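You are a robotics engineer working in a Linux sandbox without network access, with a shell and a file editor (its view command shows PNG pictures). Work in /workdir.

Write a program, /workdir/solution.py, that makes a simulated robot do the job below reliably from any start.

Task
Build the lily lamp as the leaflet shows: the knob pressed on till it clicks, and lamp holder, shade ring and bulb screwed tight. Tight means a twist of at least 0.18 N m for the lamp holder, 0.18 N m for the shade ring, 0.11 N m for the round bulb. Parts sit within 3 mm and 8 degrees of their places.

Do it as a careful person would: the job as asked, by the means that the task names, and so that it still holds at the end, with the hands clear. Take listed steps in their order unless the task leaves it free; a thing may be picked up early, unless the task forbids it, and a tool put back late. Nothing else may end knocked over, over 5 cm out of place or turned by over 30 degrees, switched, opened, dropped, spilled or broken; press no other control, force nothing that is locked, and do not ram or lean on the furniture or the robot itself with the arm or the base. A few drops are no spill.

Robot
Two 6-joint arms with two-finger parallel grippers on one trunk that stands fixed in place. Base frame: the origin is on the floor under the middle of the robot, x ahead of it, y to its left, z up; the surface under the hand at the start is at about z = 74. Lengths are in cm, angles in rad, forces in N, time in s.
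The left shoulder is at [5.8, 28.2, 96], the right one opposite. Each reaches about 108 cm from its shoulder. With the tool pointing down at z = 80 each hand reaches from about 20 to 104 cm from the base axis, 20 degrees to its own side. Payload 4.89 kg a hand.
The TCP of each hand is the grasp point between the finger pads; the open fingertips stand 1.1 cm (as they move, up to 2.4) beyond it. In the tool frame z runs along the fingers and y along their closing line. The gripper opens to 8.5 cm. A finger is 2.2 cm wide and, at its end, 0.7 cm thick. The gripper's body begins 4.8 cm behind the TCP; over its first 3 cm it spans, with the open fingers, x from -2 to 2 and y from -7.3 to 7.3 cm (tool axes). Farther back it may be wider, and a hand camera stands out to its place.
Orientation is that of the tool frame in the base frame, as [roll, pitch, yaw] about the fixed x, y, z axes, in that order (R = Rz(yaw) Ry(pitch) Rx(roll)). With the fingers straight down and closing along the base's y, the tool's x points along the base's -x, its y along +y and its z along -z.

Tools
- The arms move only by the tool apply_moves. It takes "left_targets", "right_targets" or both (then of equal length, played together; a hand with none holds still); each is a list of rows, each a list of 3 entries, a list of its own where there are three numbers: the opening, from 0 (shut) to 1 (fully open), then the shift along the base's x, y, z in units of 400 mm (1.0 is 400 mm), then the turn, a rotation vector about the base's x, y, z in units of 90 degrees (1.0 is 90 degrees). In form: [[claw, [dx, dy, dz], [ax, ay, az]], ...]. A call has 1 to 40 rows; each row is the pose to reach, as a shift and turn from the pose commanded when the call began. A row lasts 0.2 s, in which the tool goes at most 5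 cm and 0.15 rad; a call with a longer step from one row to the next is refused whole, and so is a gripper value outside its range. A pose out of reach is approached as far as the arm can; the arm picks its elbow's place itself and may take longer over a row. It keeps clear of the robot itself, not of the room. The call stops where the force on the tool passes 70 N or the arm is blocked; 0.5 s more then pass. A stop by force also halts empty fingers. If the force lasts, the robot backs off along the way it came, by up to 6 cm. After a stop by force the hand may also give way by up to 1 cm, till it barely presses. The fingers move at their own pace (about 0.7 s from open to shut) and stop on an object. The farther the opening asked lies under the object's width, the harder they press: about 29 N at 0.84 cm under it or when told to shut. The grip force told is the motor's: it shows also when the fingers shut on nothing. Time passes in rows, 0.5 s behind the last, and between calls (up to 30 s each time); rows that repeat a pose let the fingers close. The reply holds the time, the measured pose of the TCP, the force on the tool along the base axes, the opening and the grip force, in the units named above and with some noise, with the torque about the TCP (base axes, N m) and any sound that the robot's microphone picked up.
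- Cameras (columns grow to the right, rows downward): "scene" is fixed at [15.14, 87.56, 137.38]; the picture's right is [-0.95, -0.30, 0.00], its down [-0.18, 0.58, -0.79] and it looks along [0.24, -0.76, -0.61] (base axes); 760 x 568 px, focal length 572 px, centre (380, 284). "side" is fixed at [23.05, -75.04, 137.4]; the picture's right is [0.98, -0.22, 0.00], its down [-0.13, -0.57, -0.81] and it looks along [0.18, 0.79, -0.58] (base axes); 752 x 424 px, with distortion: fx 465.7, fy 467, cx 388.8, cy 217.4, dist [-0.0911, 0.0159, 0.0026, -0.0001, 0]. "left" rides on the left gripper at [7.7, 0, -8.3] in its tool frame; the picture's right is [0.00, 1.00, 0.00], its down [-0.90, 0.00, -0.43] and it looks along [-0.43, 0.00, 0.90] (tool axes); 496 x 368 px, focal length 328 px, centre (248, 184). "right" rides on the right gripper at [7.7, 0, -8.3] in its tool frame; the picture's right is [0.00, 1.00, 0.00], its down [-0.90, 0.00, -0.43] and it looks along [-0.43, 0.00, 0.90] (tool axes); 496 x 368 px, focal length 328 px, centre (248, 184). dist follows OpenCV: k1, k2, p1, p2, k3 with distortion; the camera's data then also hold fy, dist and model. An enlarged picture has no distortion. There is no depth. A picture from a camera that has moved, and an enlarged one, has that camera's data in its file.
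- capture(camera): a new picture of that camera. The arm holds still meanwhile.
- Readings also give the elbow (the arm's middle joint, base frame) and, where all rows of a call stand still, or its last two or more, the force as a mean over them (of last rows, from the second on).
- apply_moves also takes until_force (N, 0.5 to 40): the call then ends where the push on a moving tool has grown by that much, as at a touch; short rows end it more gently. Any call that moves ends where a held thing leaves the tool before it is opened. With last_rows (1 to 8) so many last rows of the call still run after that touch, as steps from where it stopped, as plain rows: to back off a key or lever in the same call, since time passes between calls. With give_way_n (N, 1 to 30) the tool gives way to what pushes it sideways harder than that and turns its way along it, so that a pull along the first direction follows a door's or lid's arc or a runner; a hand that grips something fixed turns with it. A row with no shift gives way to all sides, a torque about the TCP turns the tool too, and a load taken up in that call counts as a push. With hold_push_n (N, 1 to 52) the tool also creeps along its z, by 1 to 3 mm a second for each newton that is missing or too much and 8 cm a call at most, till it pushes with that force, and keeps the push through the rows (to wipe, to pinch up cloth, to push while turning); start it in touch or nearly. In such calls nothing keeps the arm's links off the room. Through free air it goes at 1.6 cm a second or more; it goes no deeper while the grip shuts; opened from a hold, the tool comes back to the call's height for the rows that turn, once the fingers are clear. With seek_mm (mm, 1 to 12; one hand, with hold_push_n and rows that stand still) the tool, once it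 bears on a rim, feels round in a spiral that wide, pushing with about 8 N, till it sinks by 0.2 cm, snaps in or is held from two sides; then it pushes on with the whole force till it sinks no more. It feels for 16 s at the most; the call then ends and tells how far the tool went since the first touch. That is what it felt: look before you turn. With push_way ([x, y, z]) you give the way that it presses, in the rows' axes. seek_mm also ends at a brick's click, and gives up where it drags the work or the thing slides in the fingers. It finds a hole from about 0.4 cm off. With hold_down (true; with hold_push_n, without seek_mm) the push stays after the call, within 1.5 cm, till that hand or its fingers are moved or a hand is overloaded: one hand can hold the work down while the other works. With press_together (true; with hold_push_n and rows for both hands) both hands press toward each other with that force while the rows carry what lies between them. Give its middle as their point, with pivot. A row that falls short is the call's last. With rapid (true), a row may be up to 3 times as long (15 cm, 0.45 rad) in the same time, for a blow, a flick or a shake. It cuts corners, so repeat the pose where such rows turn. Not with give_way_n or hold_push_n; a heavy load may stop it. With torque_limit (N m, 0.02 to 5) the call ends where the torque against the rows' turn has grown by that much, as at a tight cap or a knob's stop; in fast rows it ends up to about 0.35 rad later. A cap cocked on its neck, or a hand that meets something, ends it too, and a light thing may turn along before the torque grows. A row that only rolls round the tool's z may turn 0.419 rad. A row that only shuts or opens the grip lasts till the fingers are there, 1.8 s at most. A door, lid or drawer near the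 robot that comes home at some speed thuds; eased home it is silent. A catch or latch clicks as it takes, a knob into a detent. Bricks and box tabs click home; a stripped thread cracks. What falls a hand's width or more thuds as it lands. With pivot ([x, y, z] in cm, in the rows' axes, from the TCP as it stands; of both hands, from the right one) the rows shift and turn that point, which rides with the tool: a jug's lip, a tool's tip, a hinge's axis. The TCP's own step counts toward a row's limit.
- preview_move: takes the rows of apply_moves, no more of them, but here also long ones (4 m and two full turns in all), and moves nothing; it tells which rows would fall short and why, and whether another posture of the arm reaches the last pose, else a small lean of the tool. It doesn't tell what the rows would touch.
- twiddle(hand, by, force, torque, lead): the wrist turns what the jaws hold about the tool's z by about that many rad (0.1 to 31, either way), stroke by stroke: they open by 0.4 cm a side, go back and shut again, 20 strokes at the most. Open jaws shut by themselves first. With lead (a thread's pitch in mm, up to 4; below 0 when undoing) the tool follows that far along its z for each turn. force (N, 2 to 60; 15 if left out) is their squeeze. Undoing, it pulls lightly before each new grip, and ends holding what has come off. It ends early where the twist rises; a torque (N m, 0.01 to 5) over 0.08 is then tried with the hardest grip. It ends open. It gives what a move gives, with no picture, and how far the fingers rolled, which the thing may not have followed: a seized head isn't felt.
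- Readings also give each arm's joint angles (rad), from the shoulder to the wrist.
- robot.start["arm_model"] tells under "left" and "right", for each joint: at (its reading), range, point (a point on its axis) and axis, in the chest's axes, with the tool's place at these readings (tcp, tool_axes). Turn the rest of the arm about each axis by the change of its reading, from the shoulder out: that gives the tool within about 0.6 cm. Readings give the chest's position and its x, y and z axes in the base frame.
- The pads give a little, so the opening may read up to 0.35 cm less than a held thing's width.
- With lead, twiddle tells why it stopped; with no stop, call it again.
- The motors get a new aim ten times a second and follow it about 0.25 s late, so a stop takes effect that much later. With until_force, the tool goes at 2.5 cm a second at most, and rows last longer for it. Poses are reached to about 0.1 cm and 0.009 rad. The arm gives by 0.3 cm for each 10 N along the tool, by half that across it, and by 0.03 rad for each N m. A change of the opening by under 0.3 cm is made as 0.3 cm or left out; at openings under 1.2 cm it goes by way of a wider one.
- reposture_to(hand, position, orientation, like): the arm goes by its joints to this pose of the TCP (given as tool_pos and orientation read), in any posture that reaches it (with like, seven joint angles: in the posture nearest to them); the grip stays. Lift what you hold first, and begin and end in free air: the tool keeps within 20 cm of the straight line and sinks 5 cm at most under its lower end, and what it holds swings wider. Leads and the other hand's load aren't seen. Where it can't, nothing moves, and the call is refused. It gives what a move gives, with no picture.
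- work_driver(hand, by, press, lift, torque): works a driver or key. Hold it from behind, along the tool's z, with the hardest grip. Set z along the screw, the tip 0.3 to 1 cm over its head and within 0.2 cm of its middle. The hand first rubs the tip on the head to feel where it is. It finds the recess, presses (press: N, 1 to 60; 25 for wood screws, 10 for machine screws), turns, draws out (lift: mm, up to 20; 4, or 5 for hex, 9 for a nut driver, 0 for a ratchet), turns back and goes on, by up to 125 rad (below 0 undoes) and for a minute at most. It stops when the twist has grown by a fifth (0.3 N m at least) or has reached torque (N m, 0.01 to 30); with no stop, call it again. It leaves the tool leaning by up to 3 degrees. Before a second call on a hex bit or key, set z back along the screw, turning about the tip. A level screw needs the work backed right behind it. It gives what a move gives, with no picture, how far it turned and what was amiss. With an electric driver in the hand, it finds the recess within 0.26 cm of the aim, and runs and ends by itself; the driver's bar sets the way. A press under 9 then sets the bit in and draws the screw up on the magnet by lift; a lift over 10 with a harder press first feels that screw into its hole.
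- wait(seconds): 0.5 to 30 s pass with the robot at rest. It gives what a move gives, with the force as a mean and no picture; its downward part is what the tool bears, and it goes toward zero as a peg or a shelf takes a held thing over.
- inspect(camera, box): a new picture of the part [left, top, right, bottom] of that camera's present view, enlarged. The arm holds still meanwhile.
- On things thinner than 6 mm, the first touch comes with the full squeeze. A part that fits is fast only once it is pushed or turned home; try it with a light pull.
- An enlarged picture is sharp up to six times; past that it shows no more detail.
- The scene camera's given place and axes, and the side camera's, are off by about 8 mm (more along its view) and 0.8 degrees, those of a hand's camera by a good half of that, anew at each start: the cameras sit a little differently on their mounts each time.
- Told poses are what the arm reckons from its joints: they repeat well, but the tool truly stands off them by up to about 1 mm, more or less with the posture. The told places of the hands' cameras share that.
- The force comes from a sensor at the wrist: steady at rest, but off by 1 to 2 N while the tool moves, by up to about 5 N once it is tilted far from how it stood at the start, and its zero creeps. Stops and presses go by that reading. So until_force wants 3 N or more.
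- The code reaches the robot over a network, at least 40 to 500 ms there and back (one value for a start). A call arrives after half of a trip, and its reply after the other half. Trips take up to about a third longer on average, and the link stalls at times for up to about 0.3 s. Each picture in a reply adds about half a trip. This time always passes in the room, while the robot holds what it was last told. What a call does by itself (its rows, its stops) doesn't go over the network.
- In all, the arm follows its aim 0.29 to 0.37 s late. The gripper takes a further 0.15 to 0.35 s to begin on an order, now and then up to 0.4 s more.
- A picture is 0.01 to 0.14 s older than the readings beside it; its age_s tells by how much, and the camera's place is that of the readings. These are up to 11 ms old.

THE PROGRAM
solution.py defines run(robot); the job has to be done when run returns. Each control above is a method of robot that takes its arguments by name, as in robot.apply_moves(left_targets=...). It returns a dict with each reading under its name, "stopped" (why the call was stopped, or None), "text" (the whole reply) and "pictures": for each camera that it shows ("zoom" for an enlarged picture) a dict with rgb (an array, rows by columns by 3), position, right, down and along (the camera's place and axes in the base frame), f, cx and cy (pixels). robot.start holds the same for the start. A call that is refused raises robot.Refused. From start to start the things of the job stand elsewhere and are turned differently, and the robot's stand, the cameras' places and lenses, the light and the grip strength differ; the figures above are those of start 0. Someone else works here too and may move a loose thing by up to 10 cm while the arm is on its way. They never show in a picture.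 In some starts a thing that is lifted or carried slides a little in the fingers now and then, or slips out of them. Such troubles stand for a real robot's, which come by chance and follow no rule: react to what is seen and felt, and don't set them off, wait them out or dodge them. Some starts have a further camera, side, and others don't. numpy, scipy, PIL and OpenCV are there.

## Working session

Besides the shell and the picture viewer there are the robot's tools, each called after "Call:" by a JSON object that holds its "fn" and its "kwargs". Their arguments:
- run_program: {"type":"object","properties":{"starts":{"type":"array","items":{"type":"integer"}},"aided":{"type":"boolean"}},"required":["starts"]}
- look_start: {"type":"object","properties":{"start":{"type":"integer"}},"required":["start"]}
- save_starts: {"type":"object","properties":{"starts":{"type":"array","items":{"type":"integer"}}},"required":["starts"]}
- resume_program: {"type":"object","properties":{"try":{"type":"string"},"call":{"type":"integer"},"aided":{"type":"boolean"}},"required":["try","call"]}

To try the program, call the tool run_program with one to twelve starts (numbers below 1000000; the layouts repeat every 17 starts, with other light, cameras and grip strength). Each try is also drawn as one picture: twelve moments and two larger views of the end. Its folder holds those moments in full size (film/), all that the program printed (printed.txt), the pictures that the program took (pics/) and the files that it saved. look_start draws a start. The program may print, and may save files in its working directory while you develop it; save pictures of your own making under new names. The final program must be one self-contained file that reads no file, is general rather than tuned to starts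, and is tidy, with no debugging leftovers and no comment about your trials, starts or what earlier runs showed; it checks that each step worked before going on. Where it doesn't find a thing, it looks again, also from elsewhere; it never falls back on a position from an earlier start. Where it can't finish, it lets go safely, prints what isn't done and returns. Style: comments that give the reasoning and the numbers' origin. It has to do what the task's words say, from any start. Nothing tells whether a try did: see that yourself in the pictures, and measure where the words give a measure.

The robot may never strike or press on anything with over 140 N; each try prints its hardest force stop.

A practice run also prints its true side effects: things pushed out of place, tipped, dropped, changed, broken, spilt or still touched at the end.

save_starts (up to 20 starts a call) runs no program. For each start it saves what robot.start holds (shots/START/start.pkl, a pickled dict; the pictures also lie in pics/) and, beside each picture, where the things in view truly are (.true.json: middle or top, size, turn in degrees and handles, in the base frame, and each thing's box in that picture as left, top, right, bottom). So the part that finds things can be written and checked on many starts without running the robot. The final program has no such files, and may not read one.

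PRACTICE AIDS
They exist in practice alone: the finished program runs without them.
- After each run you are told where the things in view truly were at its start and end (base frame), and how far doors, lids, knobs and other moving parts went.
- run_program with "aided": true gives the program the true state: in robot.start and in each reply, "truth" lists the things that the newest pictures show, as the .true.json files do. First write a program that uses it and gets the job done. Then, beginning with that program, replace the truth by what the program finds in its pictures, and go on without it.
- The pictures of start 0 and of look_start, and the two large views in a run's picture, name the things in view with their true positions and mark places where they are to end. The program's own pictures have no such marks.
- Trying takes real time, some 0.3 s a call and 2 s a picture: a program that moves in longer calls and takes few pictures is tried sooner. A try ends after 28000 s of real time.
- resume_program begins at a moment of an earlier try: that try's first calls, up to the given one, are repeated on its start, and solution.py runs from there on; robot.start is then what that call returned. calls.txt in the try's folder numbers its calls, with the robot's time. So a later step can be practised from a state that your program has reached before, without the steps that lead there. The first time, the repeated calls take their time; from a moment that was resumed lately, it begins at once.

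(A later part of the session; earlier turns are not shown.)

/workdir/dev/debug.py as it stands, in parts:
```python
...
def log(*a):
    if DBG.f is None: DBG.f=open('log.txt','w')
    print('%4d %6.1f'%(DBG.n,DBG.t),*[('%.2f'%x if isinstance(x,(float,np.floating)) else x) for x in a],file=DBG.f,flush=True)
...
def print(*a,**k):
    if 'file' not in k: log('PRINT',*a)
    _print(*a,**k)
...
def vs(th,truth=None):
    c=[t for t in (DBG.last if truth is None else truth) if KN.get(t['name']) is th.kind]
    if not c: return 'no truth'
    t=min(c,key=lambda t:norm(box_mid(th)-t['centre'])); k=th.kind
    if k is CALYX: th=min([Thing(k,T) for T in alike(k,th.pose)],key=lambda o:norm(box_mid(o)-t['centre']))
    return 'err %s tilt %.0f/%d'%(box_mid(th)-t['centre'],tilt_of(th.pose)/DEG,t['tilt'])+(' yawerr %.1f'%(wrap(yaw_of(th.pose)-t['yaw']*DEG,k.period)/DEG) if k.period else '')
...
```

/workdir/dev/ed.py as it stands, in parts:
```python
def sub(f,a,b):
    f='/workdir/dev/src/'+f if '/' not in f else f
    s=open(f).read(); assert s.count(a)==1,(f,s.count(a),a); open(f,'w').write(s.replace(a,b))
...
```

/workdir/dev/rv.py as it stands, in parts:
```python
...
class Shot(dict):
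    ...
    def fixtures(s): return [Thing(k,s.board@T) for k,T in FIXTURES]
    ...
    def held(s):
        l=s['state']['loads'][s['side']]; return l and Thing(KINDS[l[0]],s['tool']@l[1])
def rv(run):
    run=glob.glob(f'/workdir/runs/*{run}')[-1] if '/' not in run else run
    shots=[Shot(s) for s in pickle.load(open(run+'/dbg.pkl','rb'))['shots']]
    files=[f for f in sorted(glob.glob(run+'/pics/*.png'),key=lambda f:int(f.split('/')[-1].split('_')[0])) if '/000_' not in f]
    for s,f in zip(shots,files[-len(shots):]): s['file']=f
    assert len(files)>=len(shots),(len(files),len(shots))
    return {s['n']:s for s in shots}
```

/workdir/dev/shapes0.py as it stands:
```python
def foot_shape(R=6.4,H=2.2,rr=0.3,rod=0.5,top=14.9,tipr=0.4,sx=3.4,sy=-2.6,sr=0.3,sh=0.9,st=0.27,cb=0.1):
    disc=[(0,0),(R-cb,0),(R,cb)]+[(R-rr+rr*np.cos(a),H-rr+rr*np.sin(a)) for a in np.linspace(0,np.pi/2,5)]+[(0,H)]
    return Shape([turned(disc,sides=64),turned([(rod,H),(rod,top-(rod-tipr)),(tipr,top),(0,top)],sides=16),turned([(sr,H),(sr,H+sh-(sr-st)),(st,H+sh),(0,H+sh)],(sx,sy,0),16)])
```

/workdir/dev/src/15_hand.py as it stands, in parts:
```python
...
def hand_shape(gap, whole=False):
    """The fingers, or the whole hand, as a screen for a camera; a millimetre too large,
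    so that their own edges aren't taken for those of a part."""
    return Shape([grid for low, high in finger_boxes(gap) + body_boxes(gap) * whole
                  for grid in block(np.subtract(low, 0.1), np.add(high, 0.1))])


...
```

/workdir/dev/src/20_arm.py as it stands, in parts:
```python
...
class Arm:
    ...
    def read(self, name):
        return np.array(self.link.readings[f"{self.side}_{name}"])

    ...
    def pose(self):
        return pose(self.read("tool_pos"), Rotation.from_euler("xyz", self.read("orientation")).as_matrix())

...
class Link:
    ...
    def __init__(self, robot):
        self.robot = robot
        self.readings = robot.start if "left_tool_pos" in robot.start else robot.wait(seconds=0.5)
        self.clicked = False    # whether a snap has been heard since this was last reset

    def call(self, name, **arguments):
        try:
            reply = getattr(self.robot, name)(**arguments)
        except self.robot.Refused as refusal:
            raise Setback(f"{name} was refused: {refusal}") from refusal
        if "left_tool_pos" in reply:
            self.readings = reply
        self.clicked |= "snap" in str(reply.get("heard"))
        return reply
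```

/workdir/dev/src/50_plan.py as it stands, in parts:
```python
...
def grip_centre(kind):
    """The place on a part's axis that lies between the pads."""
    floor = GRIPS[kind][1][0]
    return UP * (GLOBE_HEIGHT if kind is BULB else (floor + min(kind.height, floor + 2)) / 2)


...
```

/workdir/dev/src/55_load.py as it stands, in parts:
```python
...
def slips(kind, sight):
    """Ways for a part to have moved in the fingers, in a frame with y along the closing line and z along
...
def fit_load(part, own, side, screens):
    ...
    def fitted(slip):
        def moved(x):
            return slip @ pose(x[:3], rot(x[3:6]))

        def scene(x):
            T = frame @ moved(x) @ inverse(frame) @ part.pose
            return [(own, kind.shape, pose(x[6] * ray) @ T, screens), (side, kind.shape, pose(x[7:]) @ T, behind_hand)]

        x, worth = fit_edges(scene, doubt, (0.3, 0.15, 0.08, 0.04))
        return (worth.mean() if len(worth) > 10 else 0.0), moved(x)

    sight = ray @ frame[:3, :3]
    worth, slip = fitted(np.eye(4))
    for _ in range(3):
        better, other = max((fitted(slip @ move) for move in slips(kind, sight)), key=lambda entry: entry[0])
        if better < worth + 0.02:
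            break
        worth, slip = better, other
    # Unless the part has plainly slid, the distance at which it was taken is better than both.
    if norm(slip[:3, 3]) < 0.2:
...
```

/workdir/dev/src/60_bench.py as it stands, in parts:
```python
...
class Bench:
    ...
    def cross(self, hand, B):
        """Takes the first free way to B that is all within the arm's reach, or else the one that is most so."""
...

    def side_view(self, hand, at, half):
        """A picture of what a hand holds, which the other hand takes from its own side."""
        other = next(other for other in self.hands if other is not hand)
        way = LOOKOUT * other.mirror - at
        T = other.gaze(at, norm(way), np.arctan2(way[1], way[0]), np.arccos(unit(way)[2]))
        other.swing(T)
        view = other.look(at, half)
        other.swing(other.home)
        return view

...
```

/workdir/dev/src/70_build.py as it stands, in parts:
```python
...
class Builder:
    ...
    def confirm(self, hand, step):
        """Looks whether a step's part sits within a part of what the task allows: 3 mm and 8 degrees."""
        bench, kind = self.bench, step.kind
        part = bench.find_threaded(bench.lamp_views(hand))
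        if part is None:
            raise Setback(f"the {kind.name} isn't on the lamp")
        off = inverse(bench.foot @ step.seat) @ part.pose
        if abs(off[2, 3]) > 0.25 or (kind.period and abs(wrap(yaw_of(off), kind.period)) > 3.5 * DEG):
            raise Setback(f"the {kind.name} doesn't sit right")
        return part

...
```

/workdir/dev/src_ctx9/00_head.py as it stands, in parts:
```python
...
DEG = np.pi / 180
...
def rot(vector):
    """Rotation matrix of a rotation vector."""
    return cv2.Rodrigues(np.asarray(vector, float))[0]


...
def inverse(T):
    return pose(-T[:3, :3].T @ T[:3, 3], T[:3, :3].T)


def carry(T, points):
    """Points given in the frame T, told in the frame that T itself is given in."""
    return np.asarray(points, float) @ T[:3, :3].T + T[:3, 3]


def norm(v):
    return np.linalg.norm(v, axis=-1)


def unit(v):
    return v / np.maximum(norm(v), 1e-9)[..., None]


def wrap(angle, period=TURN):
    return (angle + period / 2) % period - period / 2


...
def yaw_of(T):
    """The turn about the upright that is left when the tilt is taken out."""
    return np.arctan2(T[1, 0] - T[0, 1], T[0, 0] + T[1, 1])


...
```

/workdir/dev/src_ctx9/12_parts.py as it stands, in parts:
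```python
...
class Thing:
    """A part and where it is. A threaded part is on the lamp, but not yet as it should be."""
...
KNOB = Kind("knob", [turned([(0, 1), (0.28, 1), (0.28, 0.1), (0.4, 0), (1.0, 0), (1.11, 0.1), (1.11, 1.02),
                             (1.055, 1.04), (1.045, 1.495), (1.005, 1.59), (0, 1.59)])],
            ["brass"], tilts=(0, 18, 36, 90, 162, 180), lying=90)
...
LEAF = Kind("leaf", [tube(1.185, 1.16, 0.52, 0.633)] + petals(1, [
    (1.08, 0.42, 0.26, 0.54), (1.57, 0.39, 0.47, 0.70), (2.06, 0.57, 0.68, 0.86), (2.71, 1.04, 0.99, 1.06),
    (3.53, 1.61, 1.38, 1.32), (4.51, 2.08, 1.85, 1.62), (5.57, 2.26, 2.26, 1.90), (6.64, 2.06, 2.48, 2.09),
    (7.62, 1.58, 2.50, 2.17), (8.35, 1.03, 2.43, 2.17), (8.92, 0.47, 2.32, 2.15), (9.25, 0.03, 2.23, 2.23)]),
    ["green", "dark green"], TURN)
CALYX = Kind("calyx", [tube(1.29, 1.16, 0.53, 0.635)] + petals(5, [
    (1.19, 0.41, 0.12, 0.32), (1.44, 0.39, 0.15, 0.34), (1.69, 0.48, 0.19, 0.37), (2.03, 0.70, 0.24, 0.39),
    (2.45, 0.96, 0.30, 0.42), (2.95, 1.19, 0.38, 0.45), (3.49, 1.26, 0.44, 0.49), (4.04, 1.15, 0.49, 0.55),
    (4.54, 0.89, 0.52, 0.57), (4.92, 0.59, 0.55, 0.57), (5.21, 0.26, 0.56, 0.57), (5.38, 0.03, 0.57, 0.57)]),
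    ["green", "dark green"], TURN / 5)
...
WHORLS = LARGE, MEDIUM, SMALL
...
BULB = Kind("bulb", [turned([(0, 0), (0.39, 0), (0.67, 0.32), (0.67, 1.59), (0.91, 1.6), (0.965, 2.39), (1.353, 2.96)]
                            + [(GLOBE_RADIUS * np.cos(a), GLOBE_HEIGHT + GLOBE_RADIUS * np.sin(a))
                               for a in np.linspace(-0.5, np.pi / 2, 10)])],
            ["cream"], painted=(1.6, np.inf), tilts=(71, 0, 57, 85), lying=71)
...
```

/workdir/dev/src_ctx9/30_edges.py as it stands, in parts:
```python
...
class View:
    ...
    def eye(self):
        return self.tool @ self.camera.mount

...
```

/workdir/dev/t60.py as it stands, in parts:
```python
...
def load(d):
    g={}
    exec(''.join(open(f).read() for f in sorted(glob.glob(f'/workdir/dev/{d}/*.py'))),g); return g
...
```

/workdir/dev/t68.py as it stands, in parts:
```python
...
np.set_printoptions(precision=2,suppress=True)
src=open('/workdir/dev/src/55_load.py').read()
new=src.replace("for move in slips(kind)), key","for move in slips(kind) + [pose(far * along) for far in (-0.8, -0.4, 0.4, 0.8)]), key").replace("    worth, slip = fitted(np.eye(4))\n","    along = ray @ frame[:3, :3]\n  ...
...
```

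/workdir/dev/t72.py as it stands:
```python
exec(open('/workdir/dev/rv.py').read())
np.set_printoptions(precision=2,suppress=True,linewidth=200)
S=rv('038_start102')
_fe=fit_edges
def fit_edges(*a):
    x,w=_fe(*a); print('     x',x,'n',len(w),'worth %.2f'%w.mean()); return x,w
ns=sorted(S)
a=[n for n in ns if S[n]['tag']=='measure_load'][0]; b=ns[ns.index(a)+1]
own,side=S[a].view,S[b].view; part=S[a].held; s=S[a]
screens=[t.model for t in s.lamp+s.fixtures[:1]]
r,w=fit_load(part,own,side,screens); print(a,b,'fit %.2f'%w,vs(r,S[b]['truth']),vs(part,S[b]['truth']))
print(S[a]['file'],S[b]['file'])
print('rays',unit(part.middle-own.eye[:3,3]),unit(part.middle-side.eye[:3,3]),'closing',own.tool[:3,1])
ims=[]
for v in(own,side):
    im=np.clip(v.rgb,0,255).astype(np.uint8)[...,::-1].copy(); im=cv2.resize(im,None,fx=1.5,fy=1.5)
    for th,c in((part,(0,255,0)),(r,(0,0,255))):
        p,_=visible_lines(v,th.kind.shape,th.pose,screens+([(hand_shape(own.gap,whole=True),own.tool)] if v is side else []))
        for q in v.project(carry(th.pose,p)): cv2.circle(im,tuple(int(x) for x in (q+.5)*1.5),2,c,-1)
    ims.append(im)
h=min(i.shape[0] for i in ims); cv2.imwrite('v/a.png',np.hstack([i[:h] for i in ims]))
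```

View /workdir/v/a.png

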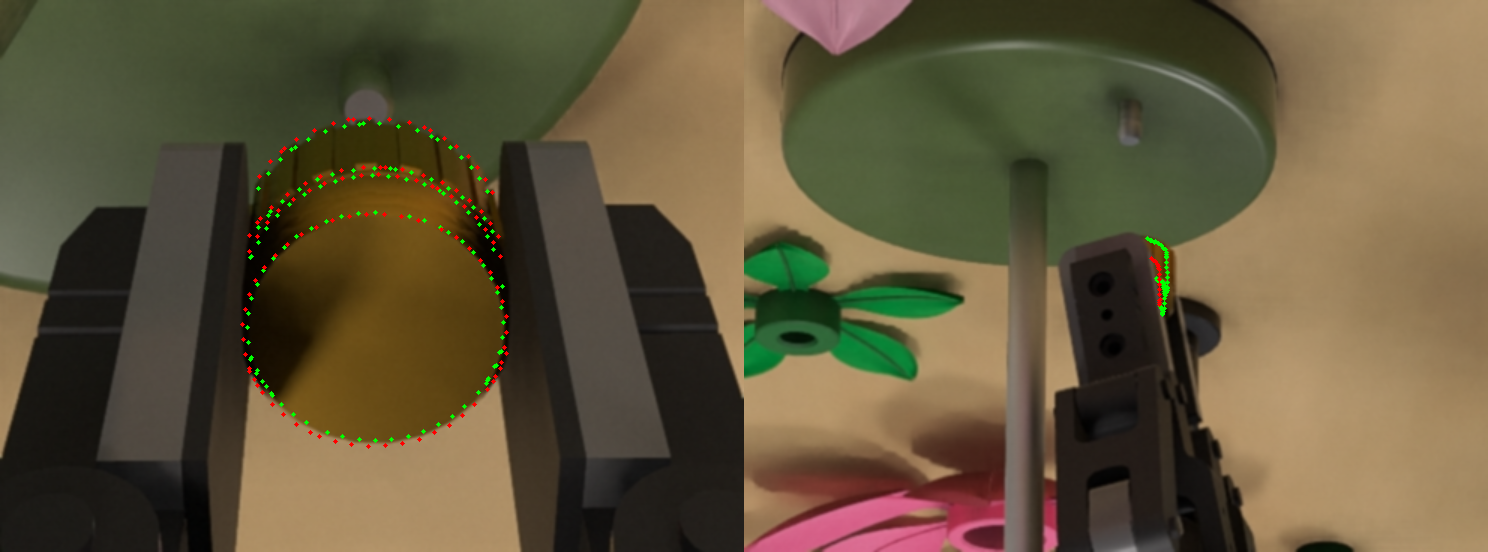

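```bash
cd /workdir; cp -r dev/src dev/src_ctx10; export OMP_NUM_THREADS=1; cat > dev/t73.py <<'E'
# python dev/t73.py PART NPARTS : compares variants of fit_load on recorded loads
exec(open('/workdir/dev/rv.py').read())
np.set_printoptions(precision=2,suppress=True,linewidth=200)
def variants(part, own, side, screens):
    kind, closing = part.kind, own.tool[:3, 1]
    across = unit(np.cross(closing, part.pose[:3, 2]))
    frame = pose(carry(part.pose, grip_centre(kind)), np.stack([across, closing, np.cross(across, closing)], 1))
    ray, behind_hand = unit(frame[:3, 3] - own.eye[:3, 3]), screens + [(hand_shape(own.gap, whole=True), own.tool)]
    doubt = (0.2, 0.02, 0.2, 0.06 if kind is BULB else 0.005, 0.06, 0.1, 0.15, 0.06, 0.06, 0.06)
    memo={}
    def fitted(slip):
        key=slip.tobytes()
        if key in memo: return memo[key]
        def moved(x): return slip @ pose(x[:3], rot(x[3:6]))
        def scene(x):
            T = frame @ moved(x) @ inverse(frame) @ part.pose
            return [(own, kind.shape, pose(x[6] * ray) @ T, screens), (side, kind.shape, pose(x[7:]) @ T, behind_hand)]
        x, worth = fit_edges(scene, doubt, (0.3, 0.15, 0.08, 0.04))
        memo[key]=(worth if len(worth)>10 else np.zeros(1)), moved(x); return memo[key]
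    sight = ray @ frame[:3, :3]; out={}
    for name,share in (('A',None),('B',0.8),('C',0.9)):
        worth, slip = fitted(np.eye(4))
        for _ in range(3):
            def score(w):
                if share is None or len(w)>=len(worth): return w.mean()
                return (w.sum()+share*worth.mean()*(len(worth)-len(w)))/len(worth)
            better, other = max((fitted(slip @ move) for move in slips(kind, sight)), key=lambda e: score(e[0]))
            if score(better) < worth.mean() + 0.02: break
            worth, slip = better, other
        if norm(slip[:3, 3]) < 0.2: slip = pose(-sight * (sight @ slip[:3, 3])) @ slip
        else: worth, slip = fitted(slip)
        out[name]=Thing(kind, frame @ slip @ inverse(frame) @ part.pose), worth.mean()
    return out
runs=sorted(glob.glob('/workdir/runs/03[0-8]_*'))[::-1][int(sys.argv[1])::int(sys.argv[2])]
for run in runs:
    try: S=rv(run)
    except Exception as e: print('skip',run); continue
    ns=sorted(S)
    for a,b in zip(ns,ns[1:]):
        if S[a]['tag']=='measure_load' and S[b]['tag']=='side_view' and S[a].held.kind not in WHORLS+(CALYX,LEAF):
            own,side=S[a].view,S[b].view; part=S[a].held; s=S[a]
            out=variants(part,own,side,[t.model for t in s.lamp+s.fixtures[:1]])
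            print(run[-12:],a,part.kind.name.replace(' ','_'),'|',vs(part,S[b]['truth']),*['| %s %.2f %s'%(k,w,vs(r,S[b]['truth'])) for k,(r,w) in out.items()],flush=True)
E
(timeout 570 python dev/t73.py 0 2 > /tmp/l0.txt 2>&1 &) ; timeout 570 python dev/t73.py 1 2 > /tmp/l1.txt 2>&1; wc -l /tmp/l0.txt /tmp/l1.txt
cat > dev/t74.py <<'E'
import re,numpy as np
n=0
for l in open('/tmp/l0.txt').readlines()+open('/tmp/l1.txt').readlines():
    e=[np.array(m.split(),float) for m in re.findall(r'err \[(.*?)\]',l)]
    if len(e)<4: continue
    n+=1
    if max(np.linalg.norm(e[1]-e[2]),np.linalg.norm(e[1]-e[3]))>0.05 or np.linalg.norm(e[2])>0.25: print(l.strip().replace('err ','').replace('tilt ',''))
print(n)
E
python dev/t74.py
```

```text
  133 /tmp/l0.txt
  176 /tmp/l1.txt
  309 total
/035_start80 461 shade_ring | [ 0.05 -0.06  0.  ] 0/0 | A 0.66 [-0.04 -0.21  0.19] 1/0 | B 0.66 [-0.04 -0.21  0.19] 1/0 | C 0.66 [-0.04 -0.21  0.19] 1/0
038_start102 125 knob | [ 0.03 -0.05 -0.01] 0/0 | A 0.74 [0.21 0.01 0.34] 2/0 | B 0.72 [ 0.03 -0.05 -0.01] 1/0 | C 0.72 [ 0.03 -0.05 -0.01] 1/0
/037_start88 149 knob | [ 0.2  -0.38 -0.91] 0/19 | A 0.69 [-0.07  0.28 -0.06] 2/19 | B 0.69 [-0.07  0.28 -0.06] 2/19 | C 0.69 [-0.07  0.28 -0.06] 2/19
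/037_start88 286 knob | [-0.06  0.01  0.28] 0/178 | A 0.65 [-0.01  0.04  0.25] 12/178 | B 0.65 [-0.01  0.04  0.25] 12/178 | C 0.65 [-0.01  0.04  0.25] 12/178
/037_start88 295 knob | [ 0.01  0.   -1.15] 0/171 | A 0.84 [ 0.11  0.04 -0.03] 15/171 | B 0.85 [ 0.15  0.05 -0.09] 11/171 | C 0.85 [ 0.15  0.05 -0.09] 11/171
/037_start88 442 knob | [ 0.04 -0.14 -0.58] 0/178 | A 0.67 [ 0.   -0.08  0.32] 14/178 | B 0.68 [-0.02 -0.01  0.42] 7/178 | C 0.68 [-0.02 -0.01  0.42] 7/178
/037_start88 447 knob | [-0.01 -0.12  0.46] 0/171 | A 0.69 [-0.01 -0.15  0.46] 4/171 | B 0.69 [-0.   -0.16  0.46] 7/171 | C 0.69 [-0.   -0.16  0.46] 7/171
/037_start88 589 knob | [ 0.08 -0.07 -1.43] 0/179 | A 0.66 [-0.2  -0.03  0.38] 25/179 | B 0.66 [-0.2  -0.03  0.38] 25/179 | C 0.66 [-0.2  -0.03  0.38] 25/179
/037_start88 691 knob | [ 0.12 -0.12 -0.04] 0/180 | A 0.58 [0.08 0.08 0.29] 14/180 | B 0.58 [0.08 0.08 0.29] 14/180 | C 0.58 [0.08 0.08 0.29] 14/180
/037_start88 700 knob | [ 0.03 -0.07  0.25] 0/167 | A 0.56 [ 0.13 -0.35  0.11] 12/167 | B 0.56 [ 0.13 -0.35  0.11] 12/167 | C 0.56 [ 0.13 -0.35  0.11] 12/167
/037_start88 705 knob | [ 0.19 -0.29 -0.01] 0/155 | A 0.61 [ 0.17 -0.26 -0.02] 3/155 | B 0.61 [ 0.17 -0.26 -0.02] 3/155 | C 0.61 [ 0.17 -0.26 -0.02] 3/155
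/037_start88 714 knob | [ 0.27 -0.69 -0.59] 0/143 | A 0.64 [ 0.02 -0.05  0.46] 16/143 | B 0.64 [ 0.02 -0.05  0.46] 16/143 | C 0.64 [ 0.02 -0.05  0.46] 16/143
/037_start88 719 knob | [ 0.11 -0.08  0.37] 0/161 | A 0.70 [ 0.11 -0.06  0.38] 1/161 | B 0.70 [ 0.11 -0.06  0.38] 1/161 | C 0.70 [ 0.11 -0.06  0.38] 1/161
307
```

```bash
cd /workdir; export OMP_NUM_THREADS=1; sed -e "s/038_start102/035_start80/" -e "s/^a=\[n for n.*$/a=461; b=ns[ns.index(a)+1]/" dev/t72.py > /tmp/t.py; python /tmp/t.py | head -40; tail -1 /tmp/l0.txt /tmp/l1.txt 2>/dev/null | cut -c1-100
```

```text
     x [-0.15  0.    0.16 -0.   -0.02  0.04  0.12 -0.06  0.13  0.13] n 489 worth 0.66
     x [-0.39  0.   -0.01 -0.   -0.    0.03  0.12 -0.07  0.13  0.14] n 486 worth 0.66
     x [-0.08  0.   -0.32 -0.    0.    0.05  0.22 -0.03  0.11  0.11] n 485 worth 0.66
     x [-0.25  0.01  0.24 -0.   -0.    0.04  0.1  -0.08  0.14  0.15] n 487 worth 0.66
     x [-0.47  0.01  0.46 -0.   -0.    0.05  0.02 -0.11  0.15  0.17] n 477 worth 0.66
     x [-0.06 -0.    0.04 -0.   -0.15  0.06  0.17 -0.05  0.12  0.12] n 492 worth 0.66
     x [-0.09 -0.01  0.06 -0.   -0.33  0.07  0.17 -0.04  0.11  0.12] n 490 worth 0.63
     x [-0.18 -0.    0.03 -0.    0.05  0.01  0.04  0.01  0.05  0.08] n 363 worth 0.32
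     x [ 0.3   0.    0.1  -0.    0.    0.09  0.24 -0.03  0.1   0.11] n 498 worth 0.66
     x [ 0.32 -0.01  0.06 -0.   -0.01  0.03 -0.24  0.07 -0.05 -0.09] n 485 worth 0.45
     x [ 0.19  0.   -0.18 -0.    0.    0.01  0.25 -0.02  0.11  0.11] n 487 worth 0.66
     x [ 0.39 -0.   -0.38 -0.    0.   -0.    0.33  0.    0.09  0.08] n 488 worth 0.65
     x [-0.02  0.    0.04  0.    0.15  0.05  0.18 -0.05  0.12  0.13] n 486 worth 0.66
     x [-0.23  0.   -0.06  0.    0.17 -0.01  0.14 -0.01  0.08  0.1 ] n 510 worth 0.39
     x [ 0.03  0.01  0.04  0.    0.02  0.03 -0.03  0.03  0.05  0.07] n 480 worth 0.31
     x [-0.03  0.01  0.03 -0.    0.    0.03  0.18 -0.05  0.12  0.13] n 485 worth 0.66
461 463 fit 0.66 err [-0.04 -0.21  0.19] tilt 1/0 err [ 0.05 -0.06  0.  ] tilt 0/0
/workdir/runs/035_start80/pics/515_zoom.png /workdir/runs/035_start80/pics/517_zoom.png
rays [ 0.36  0.6  -0.71] [ 0.08  0.83 -0.55] closing [-0.86  0.5   0.  ]
```

View /workdir/v/a.png

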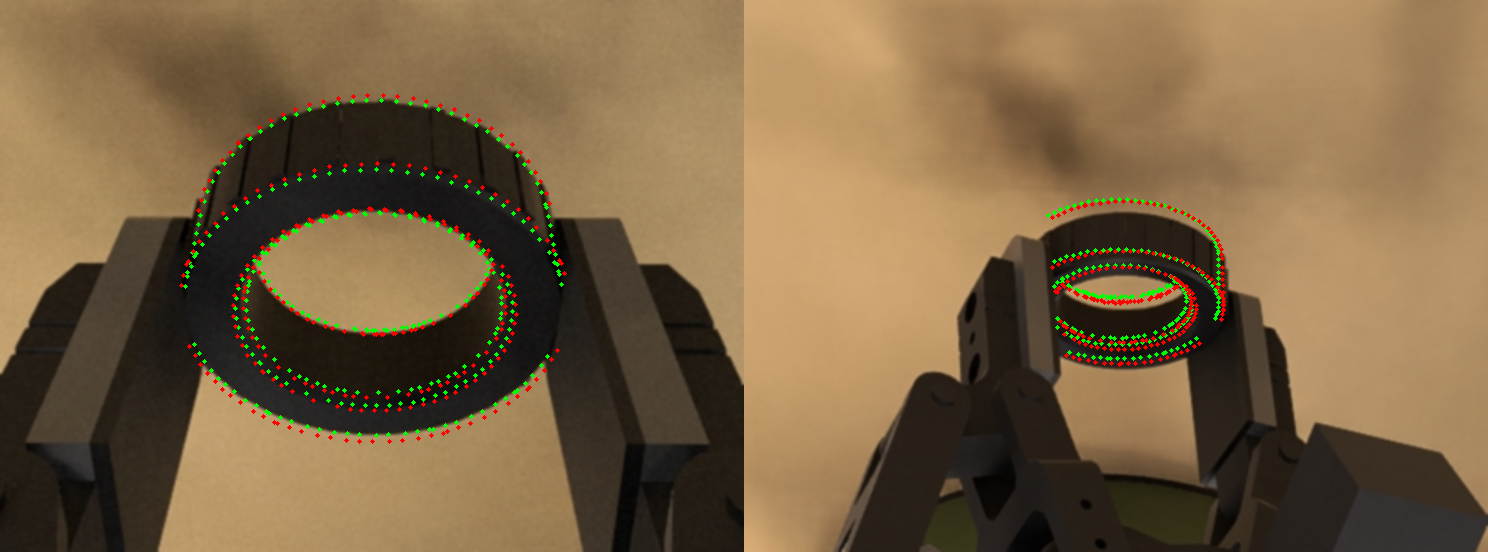

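```bash
cd /workdir; cat dev/ed.py; cat > /tmp/e.py <<'E'
exec(open('/workdir/dev/ed.py').read())
sub('20_arm.py','''        self.clicked = False    # whether a snap has been heard since this was last reset
''','''        self.clicked = False    # whether the knob has been heard to snap on, and not to pop off again
''')
sub('20_arm.py','''        self.clicked |= "snap" in str(reply.get("heard"))
''','''        snap, pop = (str(reply.get("heard")).rfind(sound) for sound in ("snap", "pop"))
        if max(snap, pop) >= 0:
            self.clicked = snap > pop
''')
sub('55_load.py','''        return (worth.mean() if len(worth) > 10 else 0.0), moved(x)

    sight = ray @ frame[:3, :3]
    worth, slip = fitted(np.eye(4))
    for _ in range(3):
        better, other = max((fitted(slip @ move) for move in slips(kind, sight)), key=lambda entry: entry[0])
        if better < worth + 0.02:
            break
        worth, slip = better, other
''','''        return (worth if len(worth) > 10 else np.zeros(1)), moved(x)

    def gain(rival):
        """How much better a rival fits. Edges that it hides behind the fingers count as rather poor ones."""
        unseen = np.full(max(0, len(worth) - len(rival[0])), 0.8 * worth.mean())
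        return np.append(rival[0], unseen).mean() - worth.mean()

    sight = ray @ frame[:3, :3]
    worth, slip = fitted(np.eye(4))
    for _ in range(3):
        best = max((fitted(slip @ move) for move in slips(kind, sight)), key=gain)
        if gain(best) < 0.02:
            break
        worth, slip = best
''')
sub('55_load.py','''inverse(frame) @ part.pose), worth''','''inverse(frame) @ part.pose), worth.mean()''')
sub('70_build.py','''        if abs(off[2, 3]) > 0.25 or (kind.period and abs(wrap(yaw_of(off), kind.period)) > 3.5 * DEG):
''','''        # Before its click the knob stands only 1.5 mm higher, which pictures from above can't tell.
        home = self.link.clicked if kind is KNOB else abs(off[2, 3]) < 0.25
        if not home or (kind.period and abs(wrap(yaw_of(off), kind.period)) > 3.5 * DEG):
''')
E
python /tmp/e.py; diff -r dev/src dev/src_ctx10; export OMP_NUM_THREADS=1; python dev/t72.py | tail -3; python - <<'E'
import pickle,glob
d=pickle.load(open(sorted(glob.glob('/workdir/shots/*/start.pkl'))[0],'rb')); print([k for k in d]); print(d.get('heard'))
E
```

```text
def sub(f,a,b):
    f='/workdir/dev/src/'+f if '/' not in f else f
    s=open(f).read(); assert s.count(a)==1,(f,s.count(a),a); open(f,'w').write(s.replace(a,b))
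def span(f,a,b,new):
    f='/workdir/dev/src/'+f
    s=open(f).read(); assert s.count(a)==1,(f,s.count(a),a); i=s.index(a); j=s.index(b,i+1) if b else len(s); open(f,'w').write(s[:i]+new+s[j:])
diff -r dev/src/20_arm.py dev/src_ctx10/20_arm.py
215c215
<         self.clicked = False    # whether the knob has been heard to snap on, and not to pop off again
---
>         self.clicked = False    # whether a snap has been heard since this was last reset
224,226c224
<         snap, pop = (str(reply.get("heard")).rfind(sound) for sound in ("snap", "pop"))
<         if max(snap, pop) >= 0:
<             self.clicked = snap > pop
---
>         self.clicked |= "snap" in str(reply.get("heard"))
diff -r dev/src/55_load.py dev/src_ctx10/55_load.py
38,43c38
<         return (worth if len(worth) > 10 else np.zeros(1)), moved(x)
< 
<     def gain(rival):
<         """How much better a rival fits. Edges that it hides behind the fingers count as rather poor ones."""
<         unseen = np.full(max(0, len(worth) - len(rival[0])), 0.8 * worth.mean())
<         return np.append(rival[0], unseen).mean() - worth.mean()
---
>         return (worth.mean() if len(worth) > 10 else 0.0), moved(x)
48,49c43,44
<         best = max((fitted(slip @ move) for move in slips(kind, sight)), key=gain)
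<         if gain(best) < 0.02:
---
>         better, other = max((fitted(slip @ move) for move in slips(kind, sight)), key=lambda entry: entry[0])
>         if better < worth + 0.02:
51c46
<         worth, slip = best
---
>         worth, slip = better, other
57c52
<     return Thing(kind, frame @ slip @ inverse(frame) @ part.pose), worth.mean()
---
>     return Thing(kind, frame @ slip @ inverse(frame) @ part.pose), worth
diff -r dev/src/70_build.py dev/src_ctx10/70_build.py
406,408c406
<         # Before its click the knob stands only 1.5 mm higher, which pictures from above can't tell.
<         home = self.link.clicked if kind is KNOB else abs(off[2, 3]) < 0.25
<         if not home or (kind.period and abs(wrap(yaw_of(off), kind.period)) > 3.5 * DEG):
---
>         if abs(off[2, 3]) > 0.25 or (kind.period and abs(wrap(yaw_of(off), kind.period)) > 3.5 * DEG):
125 127 fit 0.72 err [ 0.03 -0.05 -0.01] tilt 1/0 err [ 0.03 -0.05 -0.01] tilt 0/0
/workdir/runs/038_start102/pics/155_zoom.png /workdir/runs/038_start102/pics/158_zoom.png
rays [-0.45 -0.14 -0.88] [ 0.    0.91 -0.41] closing [ 0.25 -0.97  0.01]
['stopped', 'text', 't', 'left_tool_pos', 'left_orientation', 'left_contact_force', 'left_moment', 'left_finger_gap', 'left_grasp_force', 'left_joint angles', 'left_elbow', 'right_tool_pos', 'right_orientation', 'right_contact_force', 'right_moment', 'right_finger_gap', 'right_grasp_force', 'right_joint angles', 'right_elbow', 'chest position', 'chest axes', 'pictures', 'arm_model']
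None
```

```bash
cd /workdir; cat dev/mk.py dev/x_stopn.py; python dev/mk.py runs/038_start102 206 dev/x_stopn.py; tail -12 solution.py | cut -c1-150
```

```text
# python dev/mk.py [final | RUN CALL [extra.py]]  -> solution.py
import sys,glob,pickle
s=''.join(open(f).read() for f in sorted(glob.glob('/workdir/dev/src/*.py')))
a=sys.argv[1:]
if a[:1]!=['final']:
    s+=open('/workdir/dev/debug.py').read()
    if len(a)>=2:
        d=pickle.load(open(f'/workdir/runs/{a[0]}/dbg.pkl','rb'))['states'][int(a[1])]
        s+='\nRESUME=(%r,%d)\n'%(pickle.dumps(d),int(a[1]))
    for f in a:
        if f.endswith('.py'): s+=open(f).read()
open('/workdir/solution.py','w').write(s); compile(s,'s','exec')

_mountn=Builder.mount
def mountn(j,s):
    if not hasattr(j,'first'): j.first=len(j.bench.mounted)
    if len(j.bench.mounted)>j.first: raise SystemError('stop')
    _mountn(j,s)
Builder.mount=mountn
ATTEMPTS=3
    try:
        if 'RESUME' in globals():
            d=pickle.loads(RESUME[0]); DBG.n=RESUME[1]
            job=Builder(robot); restore(job,d); resumed(job)
        else: _run(robot)
    except Exception: log(traceback.format_exc()); _print(traceback.format_exc()[-300:])
    finally:
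        log('END',np.array(DBG.events)); pickle.dump(dict(shots=DBG.shots,states=DBG.states),open('dbg.pkl','wb'))
def resumed(job):
    ready=job.get_ready
    def skip(): job.get_ready=ready
    job.get_ready=skip; job.build()Traceback (most recent call last):
  File "/workdir/dev/mk.py", line 8, in <module>
    d=pickle.load(open(f'/workdir/runs/{a[0]}/dbg.pkl','rb'))['states'][int(a[1])]
                  ~~~~^^^^^^^^^^^^^^^^^^^^^^^^^^^^^^^^^^^^^^
FileNotFoundError: [Errno 2] No such file or directory: '/workdir/runs/runs/038_start102/dbg.pkl'
```

```bash
cd /workdir; python dev/mk.py 038_start102 206 dev/x_stopn.py; tail -8 solution.py | cut -c1-150
```

```text
_mountn=Builder.mount
def mountn(j,s):
    if not hasattr(j,'first'): j.first=len(j.bench.mounted)
    if len(j.bench.mounted)>j.first: raise SystemError('stop')
    _mountn(j,s)
Builder.mount=mountn
ATTEMPTS=3
```

Call:
{"fn": "resume_program", "kwargs": {"try": "038_start102", "call": 206, "aided": true}}

```text
start 102: the program ran to its end; ended at 899 s after 150 calls; force stops 0; side effects: none; picture: runs/039_start102/film.png
truly, at the start (base frame, cm): lamp foot middle [49.0, 10.0, 82.4], turned -90.0 degrees; stem sleeve middle [39.7, -8.2, 76.3], turned 4.0 degrees; stem leaf middle [29.8, 48.4, 75.8], turned 34.0 degrees; stem sleeve middle [25.6, 24.0, 75.1], turned -88.0 degrees; stem leaf middle [26.6, 34.1, 75.3], turned 100.0 degrees; stem sleeve middle [39.1, 46.0, 76.3], turned 179.0 degrees; green star calyx middle [56.5, 23.0, 75.5], turned -90.0 degrees; large petal whorl middle [51.0, 41.5, 76.8], turned -90.0 degrees; medium petal whorl middle [53.0, -8.5, 77.1], turned -90.0 degrees; small petal whorl middle [39.0, -30.3, 77.3], turned -69.0 degrees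; lamp holder middle [45.7, 24.8, 77.3], turned -119.0 degrees; shade ring middle [28.8, 7.5, 75.5], turned 46.0 degrees; round bulb middle [29.5, -15.6, 76.5], turned -137.0 degrees; dimmer knob middle [38.6, 20.7, 75.7], turned 51.0 degrees; red plug middle [67.6, -40.9, 74.7], turned -90.0 degrees; red lead middle [56.7, -44.5, 74.3]
truly, at the end (base frame, cm): lamp foot middle [49.0, 10.0, 82.4], turned -90.0 degrees; stem sleeve middle [39.7, -8.2, 76.3], turned 4.0 degrees; stem leaf middle [29.8, 48.4, 75.8], turned 34.0 degrees; stem sleeve middle [25.6, 24.0, 75.1], turned -88.0 degrees; stem leaf middle [26.6, 34.1, 75.3], turned 100.0 degrees; stem sleeve middle [39.1, 46.0, 76.3], turned 179.0 degrees; green star calyx middle [56.5, 23.0, 75.5], turned -90.0 degrees; large petal whorl middle [51.0, 41.5, 76.8], turned -90.0 degrees; medium petal whorl middle [53.0, -8.5, 77.1], turned -90.0 degrees; small petal whorl middle [39.0, -30.3, 77.3], turned -69.0 degrees; lamp holder middle [45.7, 24.8, 77.3], turned -119.0 degrees; shade ring middle [28.8, 7.5, 75.5], turned 46.0 degrees; round bulb middle [29.5, -15.6, 76.5], turned -137.0 degrees; dimmer knob middle [46.4, 6.6, 77.9], turned -80.0 degrees; lamp work board middle [46.0, 10.0, 75.2], turned -90.0 degrees; lily lamp leaflet middle [77.3, 7.3, 87.3], turned -91.0 degrees
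Step 1: the knob doesn't sit in the fingers as it was taken.
ion.py", line 2208, in build
    self.mount(STEPS[len(bench.mounted)])
    ~~~~~~~~~~^^^^^^^^^^^^^^^^^^^^^^^^^^^
  File "solution.py", line 2356, in mountn
    if len(j.bench.mounted)>j.first: raise SystemError('stop')
                                     ^^^^^^^^^^^^^^^^^^^^^^^^^
SystemError: stop
```

```bash
cd /workdir; grep -v examine runs/039_start102/log.txt | cut -c1-200 | head -70
```

```text
 206    0.0 == mount 0 knob
 219  551.9 calib left [-0.19 -0.19  0.28] [0.09 0.42 0.2 ] err [ 0.02 -0.02  0.  ] tilt 0/0 yawerr -13.1
 219  551.9   take knob left [46.42  6.52 78.06] lean 9 10 cost 1.12
 222  559.4     fit take worth 0.80 shift [-0.03  0.03  0.  ] turn [-0.    0.   -0.13]
 222  559.4     colour 0.98
 225  571.4   took gap 2.16
 230  584.0     fit_load worth 0.77
 230  584.0   load moved [-0.  0. -0.] [-0.22 -1.21 -1.46] old err [ 0.06 -0.08 -0.02] tilt 0/1 new err [ 0.06 -0.07 -0.01] tilt 1/1
 231  584.0     fit_lamp n 130 worth 0.66
 231  584.0   aim moved [-0.04 -0.08] 0.00 err [-0.02 -0.1   0.  ] tilt 0/0 yawerr -13.1
 233  588.3     feel False [-2.5  3.5  0.4] bottom [-3.29 -2.68  3.67] F [-0.1 -0.1 -0.3] 
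 234  590.5     feel True [-1.17  3.5   0.1 ] bottom [-3.3  -2.7   3.22] F [-0.6 -0.1 -0.4] 
 235  596.2     feel True [-3.22 25.    0.1 ] bottom [-3.22 -2.63  1.91] F [-0.4 -0.3 -0.4] 
 239  606.2     fit_load worth 0.44
 239  606.2 PRINT Step 1: the knob doesn't sit in the fingers as it was taken.
 240  608.8 == put_down
 243  618.0     feel False [-2.47  3.5   0.4 ] bottom [-13.01   8.05   0.49] F [ 0.   0.  -0.6] 
 244  620.7     feel True [-1.19  4.    0.1 ] bottom [-12.97   8.07  -0.33] F [-0.1 -0.1 -0.7] 
 246  623.9 == take_stock
 264  665.7     fit_lamp n 431 worth 0.72
 264  665.7   sight left moved [0.05 0.07] 0.00 err [ 0.03 -0.03  0.  ] tilt 0/0 yawerr -13.1
 264  665.7     fit find_threaded worth 0.18 shift [-0.55 -0.41 -0.35] turn [1.55 0.26 2.16]
 264  665.7   threaded None
 317  799.0 stock 13 + 0
 317  799.0 == mount 0 knob
 330  831.3 calib left [-0.22 -0.23  0.25] [0.02 0.46 0.07] err [ 0.02 -0.05  0.  ] tilt 0/0 yawerr 0.3
 330  831.3   take knob left [35.48 17.97 75.7 ] lean 10 10 cost 0.75
 333  836.9     fit take worth 0.77 shift [-0.03 -0.02 -0.  ] turn [-0.01  0.01  0.37]
 333  836.9     colour 1.00
 336  848.7   took gap 2.21
 341  862.0     fit_load worth 0.72
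 341  862.0   load moved [ 0.03 -0.01  0.03] [ 0.47  0.92 -2.75] old err [-0.01 -0.09  0.08] tilt 0/0 new err [-0.03 -0.05  0.05] tilt 1/0
 342  862.0     fit_lamp n 172 worth 0.81
 342  862.0   aim moved [-0.01  0.02] 0.00 err [ 0.01 -0.03  0.  ] tilt 0/0 yawerr 0.3
 344  866.3     feel False [-2.45  3.5   0.4 ] bottom [-2.53 -3.37  3.72] F [-0.1 -0.3 -0.6] 
 345  869.8     feel False [-1.22  3.5   0.1 ] bottom [-2.6  -3.39  2.5 ] F [-0.4  0.1 -0.9] 
 346  871.5     feel True [-1.   4.   0.1] bottom [-2.6  -3.41  2.38] F [-0.6 -0.4  0.2] 
 348  874.7 == press
 351  887.9   heard snap
 351  887.9     feel True [-4.5 35.   0.1] bottom [-1.97 -3.07  6.4 ] F [-0.5 -0.2  1.6] 
 352  889.6   pressed True
 356  898.9     fit find_threaded worth 0.73 shift [-0.03 -0.01  0.19] turn [-1.1  -0.2  -0.19]
 356  898.9     colour 0.95
 356  898.9   threaded err [ 0.   -0.05  0.19] tilt 1/0
 356  898.9   confirm seen err [ 0.   -0.05  0.19] tilt 1/0 SEAT err [ 0.03 -0.04 -0.  ] tilt 0/0
 356  898.9 Traceback (most recent call last):
  File "solution.py", line 2341, in run
    job=Builder(robot); restore(job,d); resumed(job)
                                        ~~~~~~~^^^^^
  File "solution.py", line 2349, in resumed
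    job.get_ready=skip; job.build()
                        ~~~~~~~~~^^
  File "solution.py", line 2208, in build
    self.mount(STEPS[len(bench.mounted)])
    ~~~~~~~~~~^^^^^^^^^^^^^^^^^^^^^^^^^^^
  File "solution.py", line 2356, in mountn
    if len(j.bench.mounted)>j.first: raise SystemError('stop')
                                     ^^^^^^^^^^^^^^^^^^^^^^^^^
SystemError: stop

 356  898.9 END []
```

```bash
cd /workdir; python dev/mk.py 038_start102 139 dev/x_stopn.py
```

```text
(no output)
```

Call:
{"fn": "resume_program", "kwargs": {"try": "038_start102", "call": 139, "aided": true}}

```text
start 102: the program ran to its end; ended at 554 s after 76 calls; force stops 0; side effects: none; picture: runs/040_start102/film.png
truly, at the start (base frame, cm): lamp foot middle [49.0, 10.0, 82.4], turned -90.0 degrees; stem sleeve middle [39.7, -8.2, 76.3], turned 4.0 degrees; stem leaf middle [29.8, 48.4, 75.8], turned 34.0 degrees; stem sleeve middle [25.6, 24.0, 75.1], turned -88.0 degrees; stem leaf middle [26.6, 34.1, 75.3], turned 100.0 degrees; stem sleeve middle [39.1, 46.0, 76.3], turned 179.0 degrees; green star calyx middle [56.5, 23.0, 75.5], turned -90.0 degrees; large petal whorl middle [51.0, 41.5, 76.8], turned -90.0 degrees; medium petal whorl middle [53.0, -8.5, 77.1], turned -90.0 degrees; small petal whorl middle [39.0, -30.3, 77.3], turned -69.0 degrees; lamp holder middle [45.7, 24.8, 77.3], turned -119.0 degrees; shade ring middle [28.8, 7.5, 75.5], turned 46.0 degrees; round bulb middle [29.5, -15.6, 76.5], turned -137.0 degrees; dimmer knob middle [38.6, 20.7, 75.7], turned 51.0 degrees; red plug middle [67.6, -40.9, 74.7], turned -90.0 degrees; red lead middle [56.7, -44.5, 74.3]
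truly, at the end (base frame, cm): lamp foot middle [49.0, 10.0, 82.4], turned -90.0 degrees; stem sleeve middle [39.7, -8.2, 76.3], turned 4.0 degrees; stem leaf middle [29.8, 48.4, 75.8], turned 35.0 degrees; stem sleeve middle [25.6, 24.0, 75.1], turned -88.0 degrees; stem leaf middle [26.6, 34.1, 75.3], turned 100.0 degrees; stem sleeve middle [39.1, 46.0, 76.3], turned 179.0 degrees; green star calyx middle [56.5, 23.0, 75.5], turned -90.0 degrees; large petal whorl middle [51.0, 41.5, 76.8], turned -90.0 degrees; medium petal whorl middle [53.0, -8.5, 77.1], turned -90.0 degrees; small petal whorl middle [39.0, -30.3, 77.3], turned -69.0 degrees; lamp holder middle [45.7, 24.8, 77.3], turned -119.0 degrees; shade ring middle [28.8, 7.5, 75.5], turned 46.0 degrees; round bulb middle [29.5, -15.6, 76.5], turned -137.0 degrees; dimmer knob middle [46.4, 6.6, 77.9], turned 26.0 degrees; lamp work board middle [46.0, 10.0, 75.2], turned -90.0 degrees; lily lamp leaflet middle [77.3, 7.3, 87.3], turned -91.0 degrees
Step 1: the knob isn't to be seen.
ion.py", line 2208, in build
    self.mount(STEPS[len(bench.mounted)])
    ~~~~~~~~~~^^^^^^^^^^^^^^^^^^^^^^^^^^^
  File "solution.py", line 2356, in mountn
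    if len(j.bench.mounted)>j.first: raise SystemError('stop')
                                     ^^^^^^^^^^^^^^^^^^^^^^^^^
SystemError: stop
```

```bash
cd /workdir; grep -v examine runs/040_start102/log.txt | cut -c1-200 | head -18
```

```text
 139    0.0 == mount 0 knob
 139    0.0 PRINT Step 1: the knob isn't to be seen.
 139    0.0 == take_stock
 157  395.3     fit_lamp n 430 worth 0.72
 157  395.3   sight left moved [-0.04  0.09] 0.00 err [0.01 0.04 0.  ] tilt 0/0 yawerr -0.0
 157  395.3     fit find_threaded worth 0.74 shift [-0.02 -0.02  0.27] turn [-0.74 -0.24  1.57]
 157  395.3     colour 0.95
 157  395.3   threaded err [-0.01  0.02  0.17] tilt 1/0
 206  521.4 stock 13 + 0
 206  521.4 == mount 0 knob
 206  521.4 == press
 210  542.7   heard snap
 210  542.7     feel True [-4.5 35.   0.1] bottom [-1.96 -3.1   6.4 ] F [-0.6 -0.5  1. ] 
 211  544.5   pressed True
 215  553.7     fit find_threaded worth 0.76 shift [ 0.02 -0.06  0.11] turn [-0.88 -0.57  0.2 ]
 215  553.7     colour 0.95
 215  553.7   threaded err [ 0.03 -0.02  0.11] tilt 1/0
 215  553.7   confirm seen err [ 0.03 -0.02  0.11] tilt 1/0 SEAT err [ 0.    0.04 -0.  ] tilt 0/0
```

```bash
cd /workdir; cat > dev/t75.py <<'E'
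import glob,pickle,re,numpy as np
w=lambda a:(a+180)%360-180
for run in sorted(glob.glob('/workdir/runs/03[2578]_*')):
    L=open(run+'/log.txt').read()
    if 'is built' not in L: continue
    d=pickle.load(open(run+'/dbg.pkl','rb'))
    marks={int(m.group(2)):int(m.group(1)) for m in re.finditer(r'(\d+) +[\d.]+ == mount (\d+)',L)}
    first={}
    for m in re.finditer(r'(\d+) +[\d.]+ == mount (\d+)',L): first.setdefault(int(m.group(2)),int(m.group(1)))
    def rel(a,b,lo,hi):
        out=[]
        for s in d['shots']:
            t={x['name']:x for x in s['truth']}
            if lo<=s['n']<=hi and a in t and b in t: out.append(w(t[a]['yaw']-t[b]['yaw']))
        return out
    h=rel('lamp holder','lamp foot',first[8]-3,1e9); r=rel('shade ring','lamp holder',first[12]-3,1e9)
    ramps=[np.array(m.split(),float) for m in re.findall(r'ramp \[([^\]]*)\]',L) if m.strip()]
    print(run[-12:],'holder change',round(w(h[-1]-h[0])),'ring change',round(w(r[-1]-r[0])) if r else None,' '.join('%.2f>%.2f/%d'%(x[0],x[-3:].mean(),len(x)) for x in ramps))
E
python dev/t75.py
```

```text
/032_start70 holder change 0 ring change -1 0.11>0.35/27 0.10>0.27/8 0.16>0.20/8
/032_start71 holder change -1 ring change -1 0.14>0.28/22 0.14>0.25/8 0.12>0.15/6
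/032_start73 holder change -3 ring change 0 0.08>0.33/21 0.10>0.25/11 0.12>0.19/8
/035_start76 holder change -2 ring change 0 0.13>0.37/26 0.06>0.25/16 0.13>0.17/5
/035_start77 holder change -2 ring change 1 0.10>0.34/19 0.08>0.26/11 0.15>0.20/5
/035_start79 holder change -4 ring change 1 0.08>0.29/22 0.22>0.29/7 0.06>0.16/9
/035_start80 holder change -2 ring change 0 0.05>0.33/25 0.12>0.27/8 0.06>0.19/8
/035_start81 holder change -2 ring change 0 0.11>0.34/17 0.10>0.28/9 0.09>0.14/7
/035_start82 holder change -1 ring change 1 0.09>0.35/21 0.08>0.24/8 0.14>0.18/7
/035_start83 holder change -2 ring change 0 0.14>0.38/19 0.13>0.27/9 0.11>0.17/6
/037_start84 holder change 0 ring change 1 0.13>0.36/21 0.10>0.28/10 0.15>0.20/5
/037_start85 holder change -1 ring change -1 0.11>0.38/25 0.11>0.26/9 0.11>0.15/6
/037_start86 holder change -2 ring change 0 0.22>0.41/15 0.27>0.32/6 0.19>0.22/5
/037_start87 holder change -1 ring change 0 0.06>0.33/21 0.08>0.24/8 0.12>0.16/6
/037_start89 holder change -3 ring change 0 0.14>0.35/17 0.11>0.26/7 0.12>0.19/10
/037_start90 holder change -1 ring change 0 0.11>0.39/27 0.10>0.31/11 0.17>0.21/7
/037_start91 holder change -1 ring change -1 0.09>0.32/19 0.09>0.25/10 0.09>0.15/7
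/037_start95 holder change -2 ring change 1 0.12>0.35/16 0.10>0.24/8 0.15>0.17/4
/037_start99 holder change -1 ring change 0 0.13>0.35/23 0.09>0.23/7 0.14>0.17/6
038_start100 holder change -1 ring change 1 0.15>0.39/20 0.16>0.32/9 0.15>0.20/6
038_start101 holder change -1 ring change 0 0.08>0.38/24 0.14>0.30/8 0.11>0.18/6
038_start102 holder change -4 ring change 0 0.15>0.26/25 0.13>0.30/17 0.10>0.18/6
038_start103 holder change -1 ring change 0 0.13>0.33/16 0.13>0.23/7 0.16>0.17/3
038_start104 holder change -1 ring change 1 0.16>0.40/21 0.16>0.33/7 0.24>0.26/4
038_start105 holder change -1 ring change -1 0.08>0.31/26 0.12>0.25/7 0.10>0.14/5
038_start106 holder change -1 ring change 0 0.13>0.37/18 0.08>0.29/12 0.12>0.16/4
038_start107 holder change -3 ring change 0 0.09>0.36/24 0.15>0.25/11 0.12>0.18/10
```

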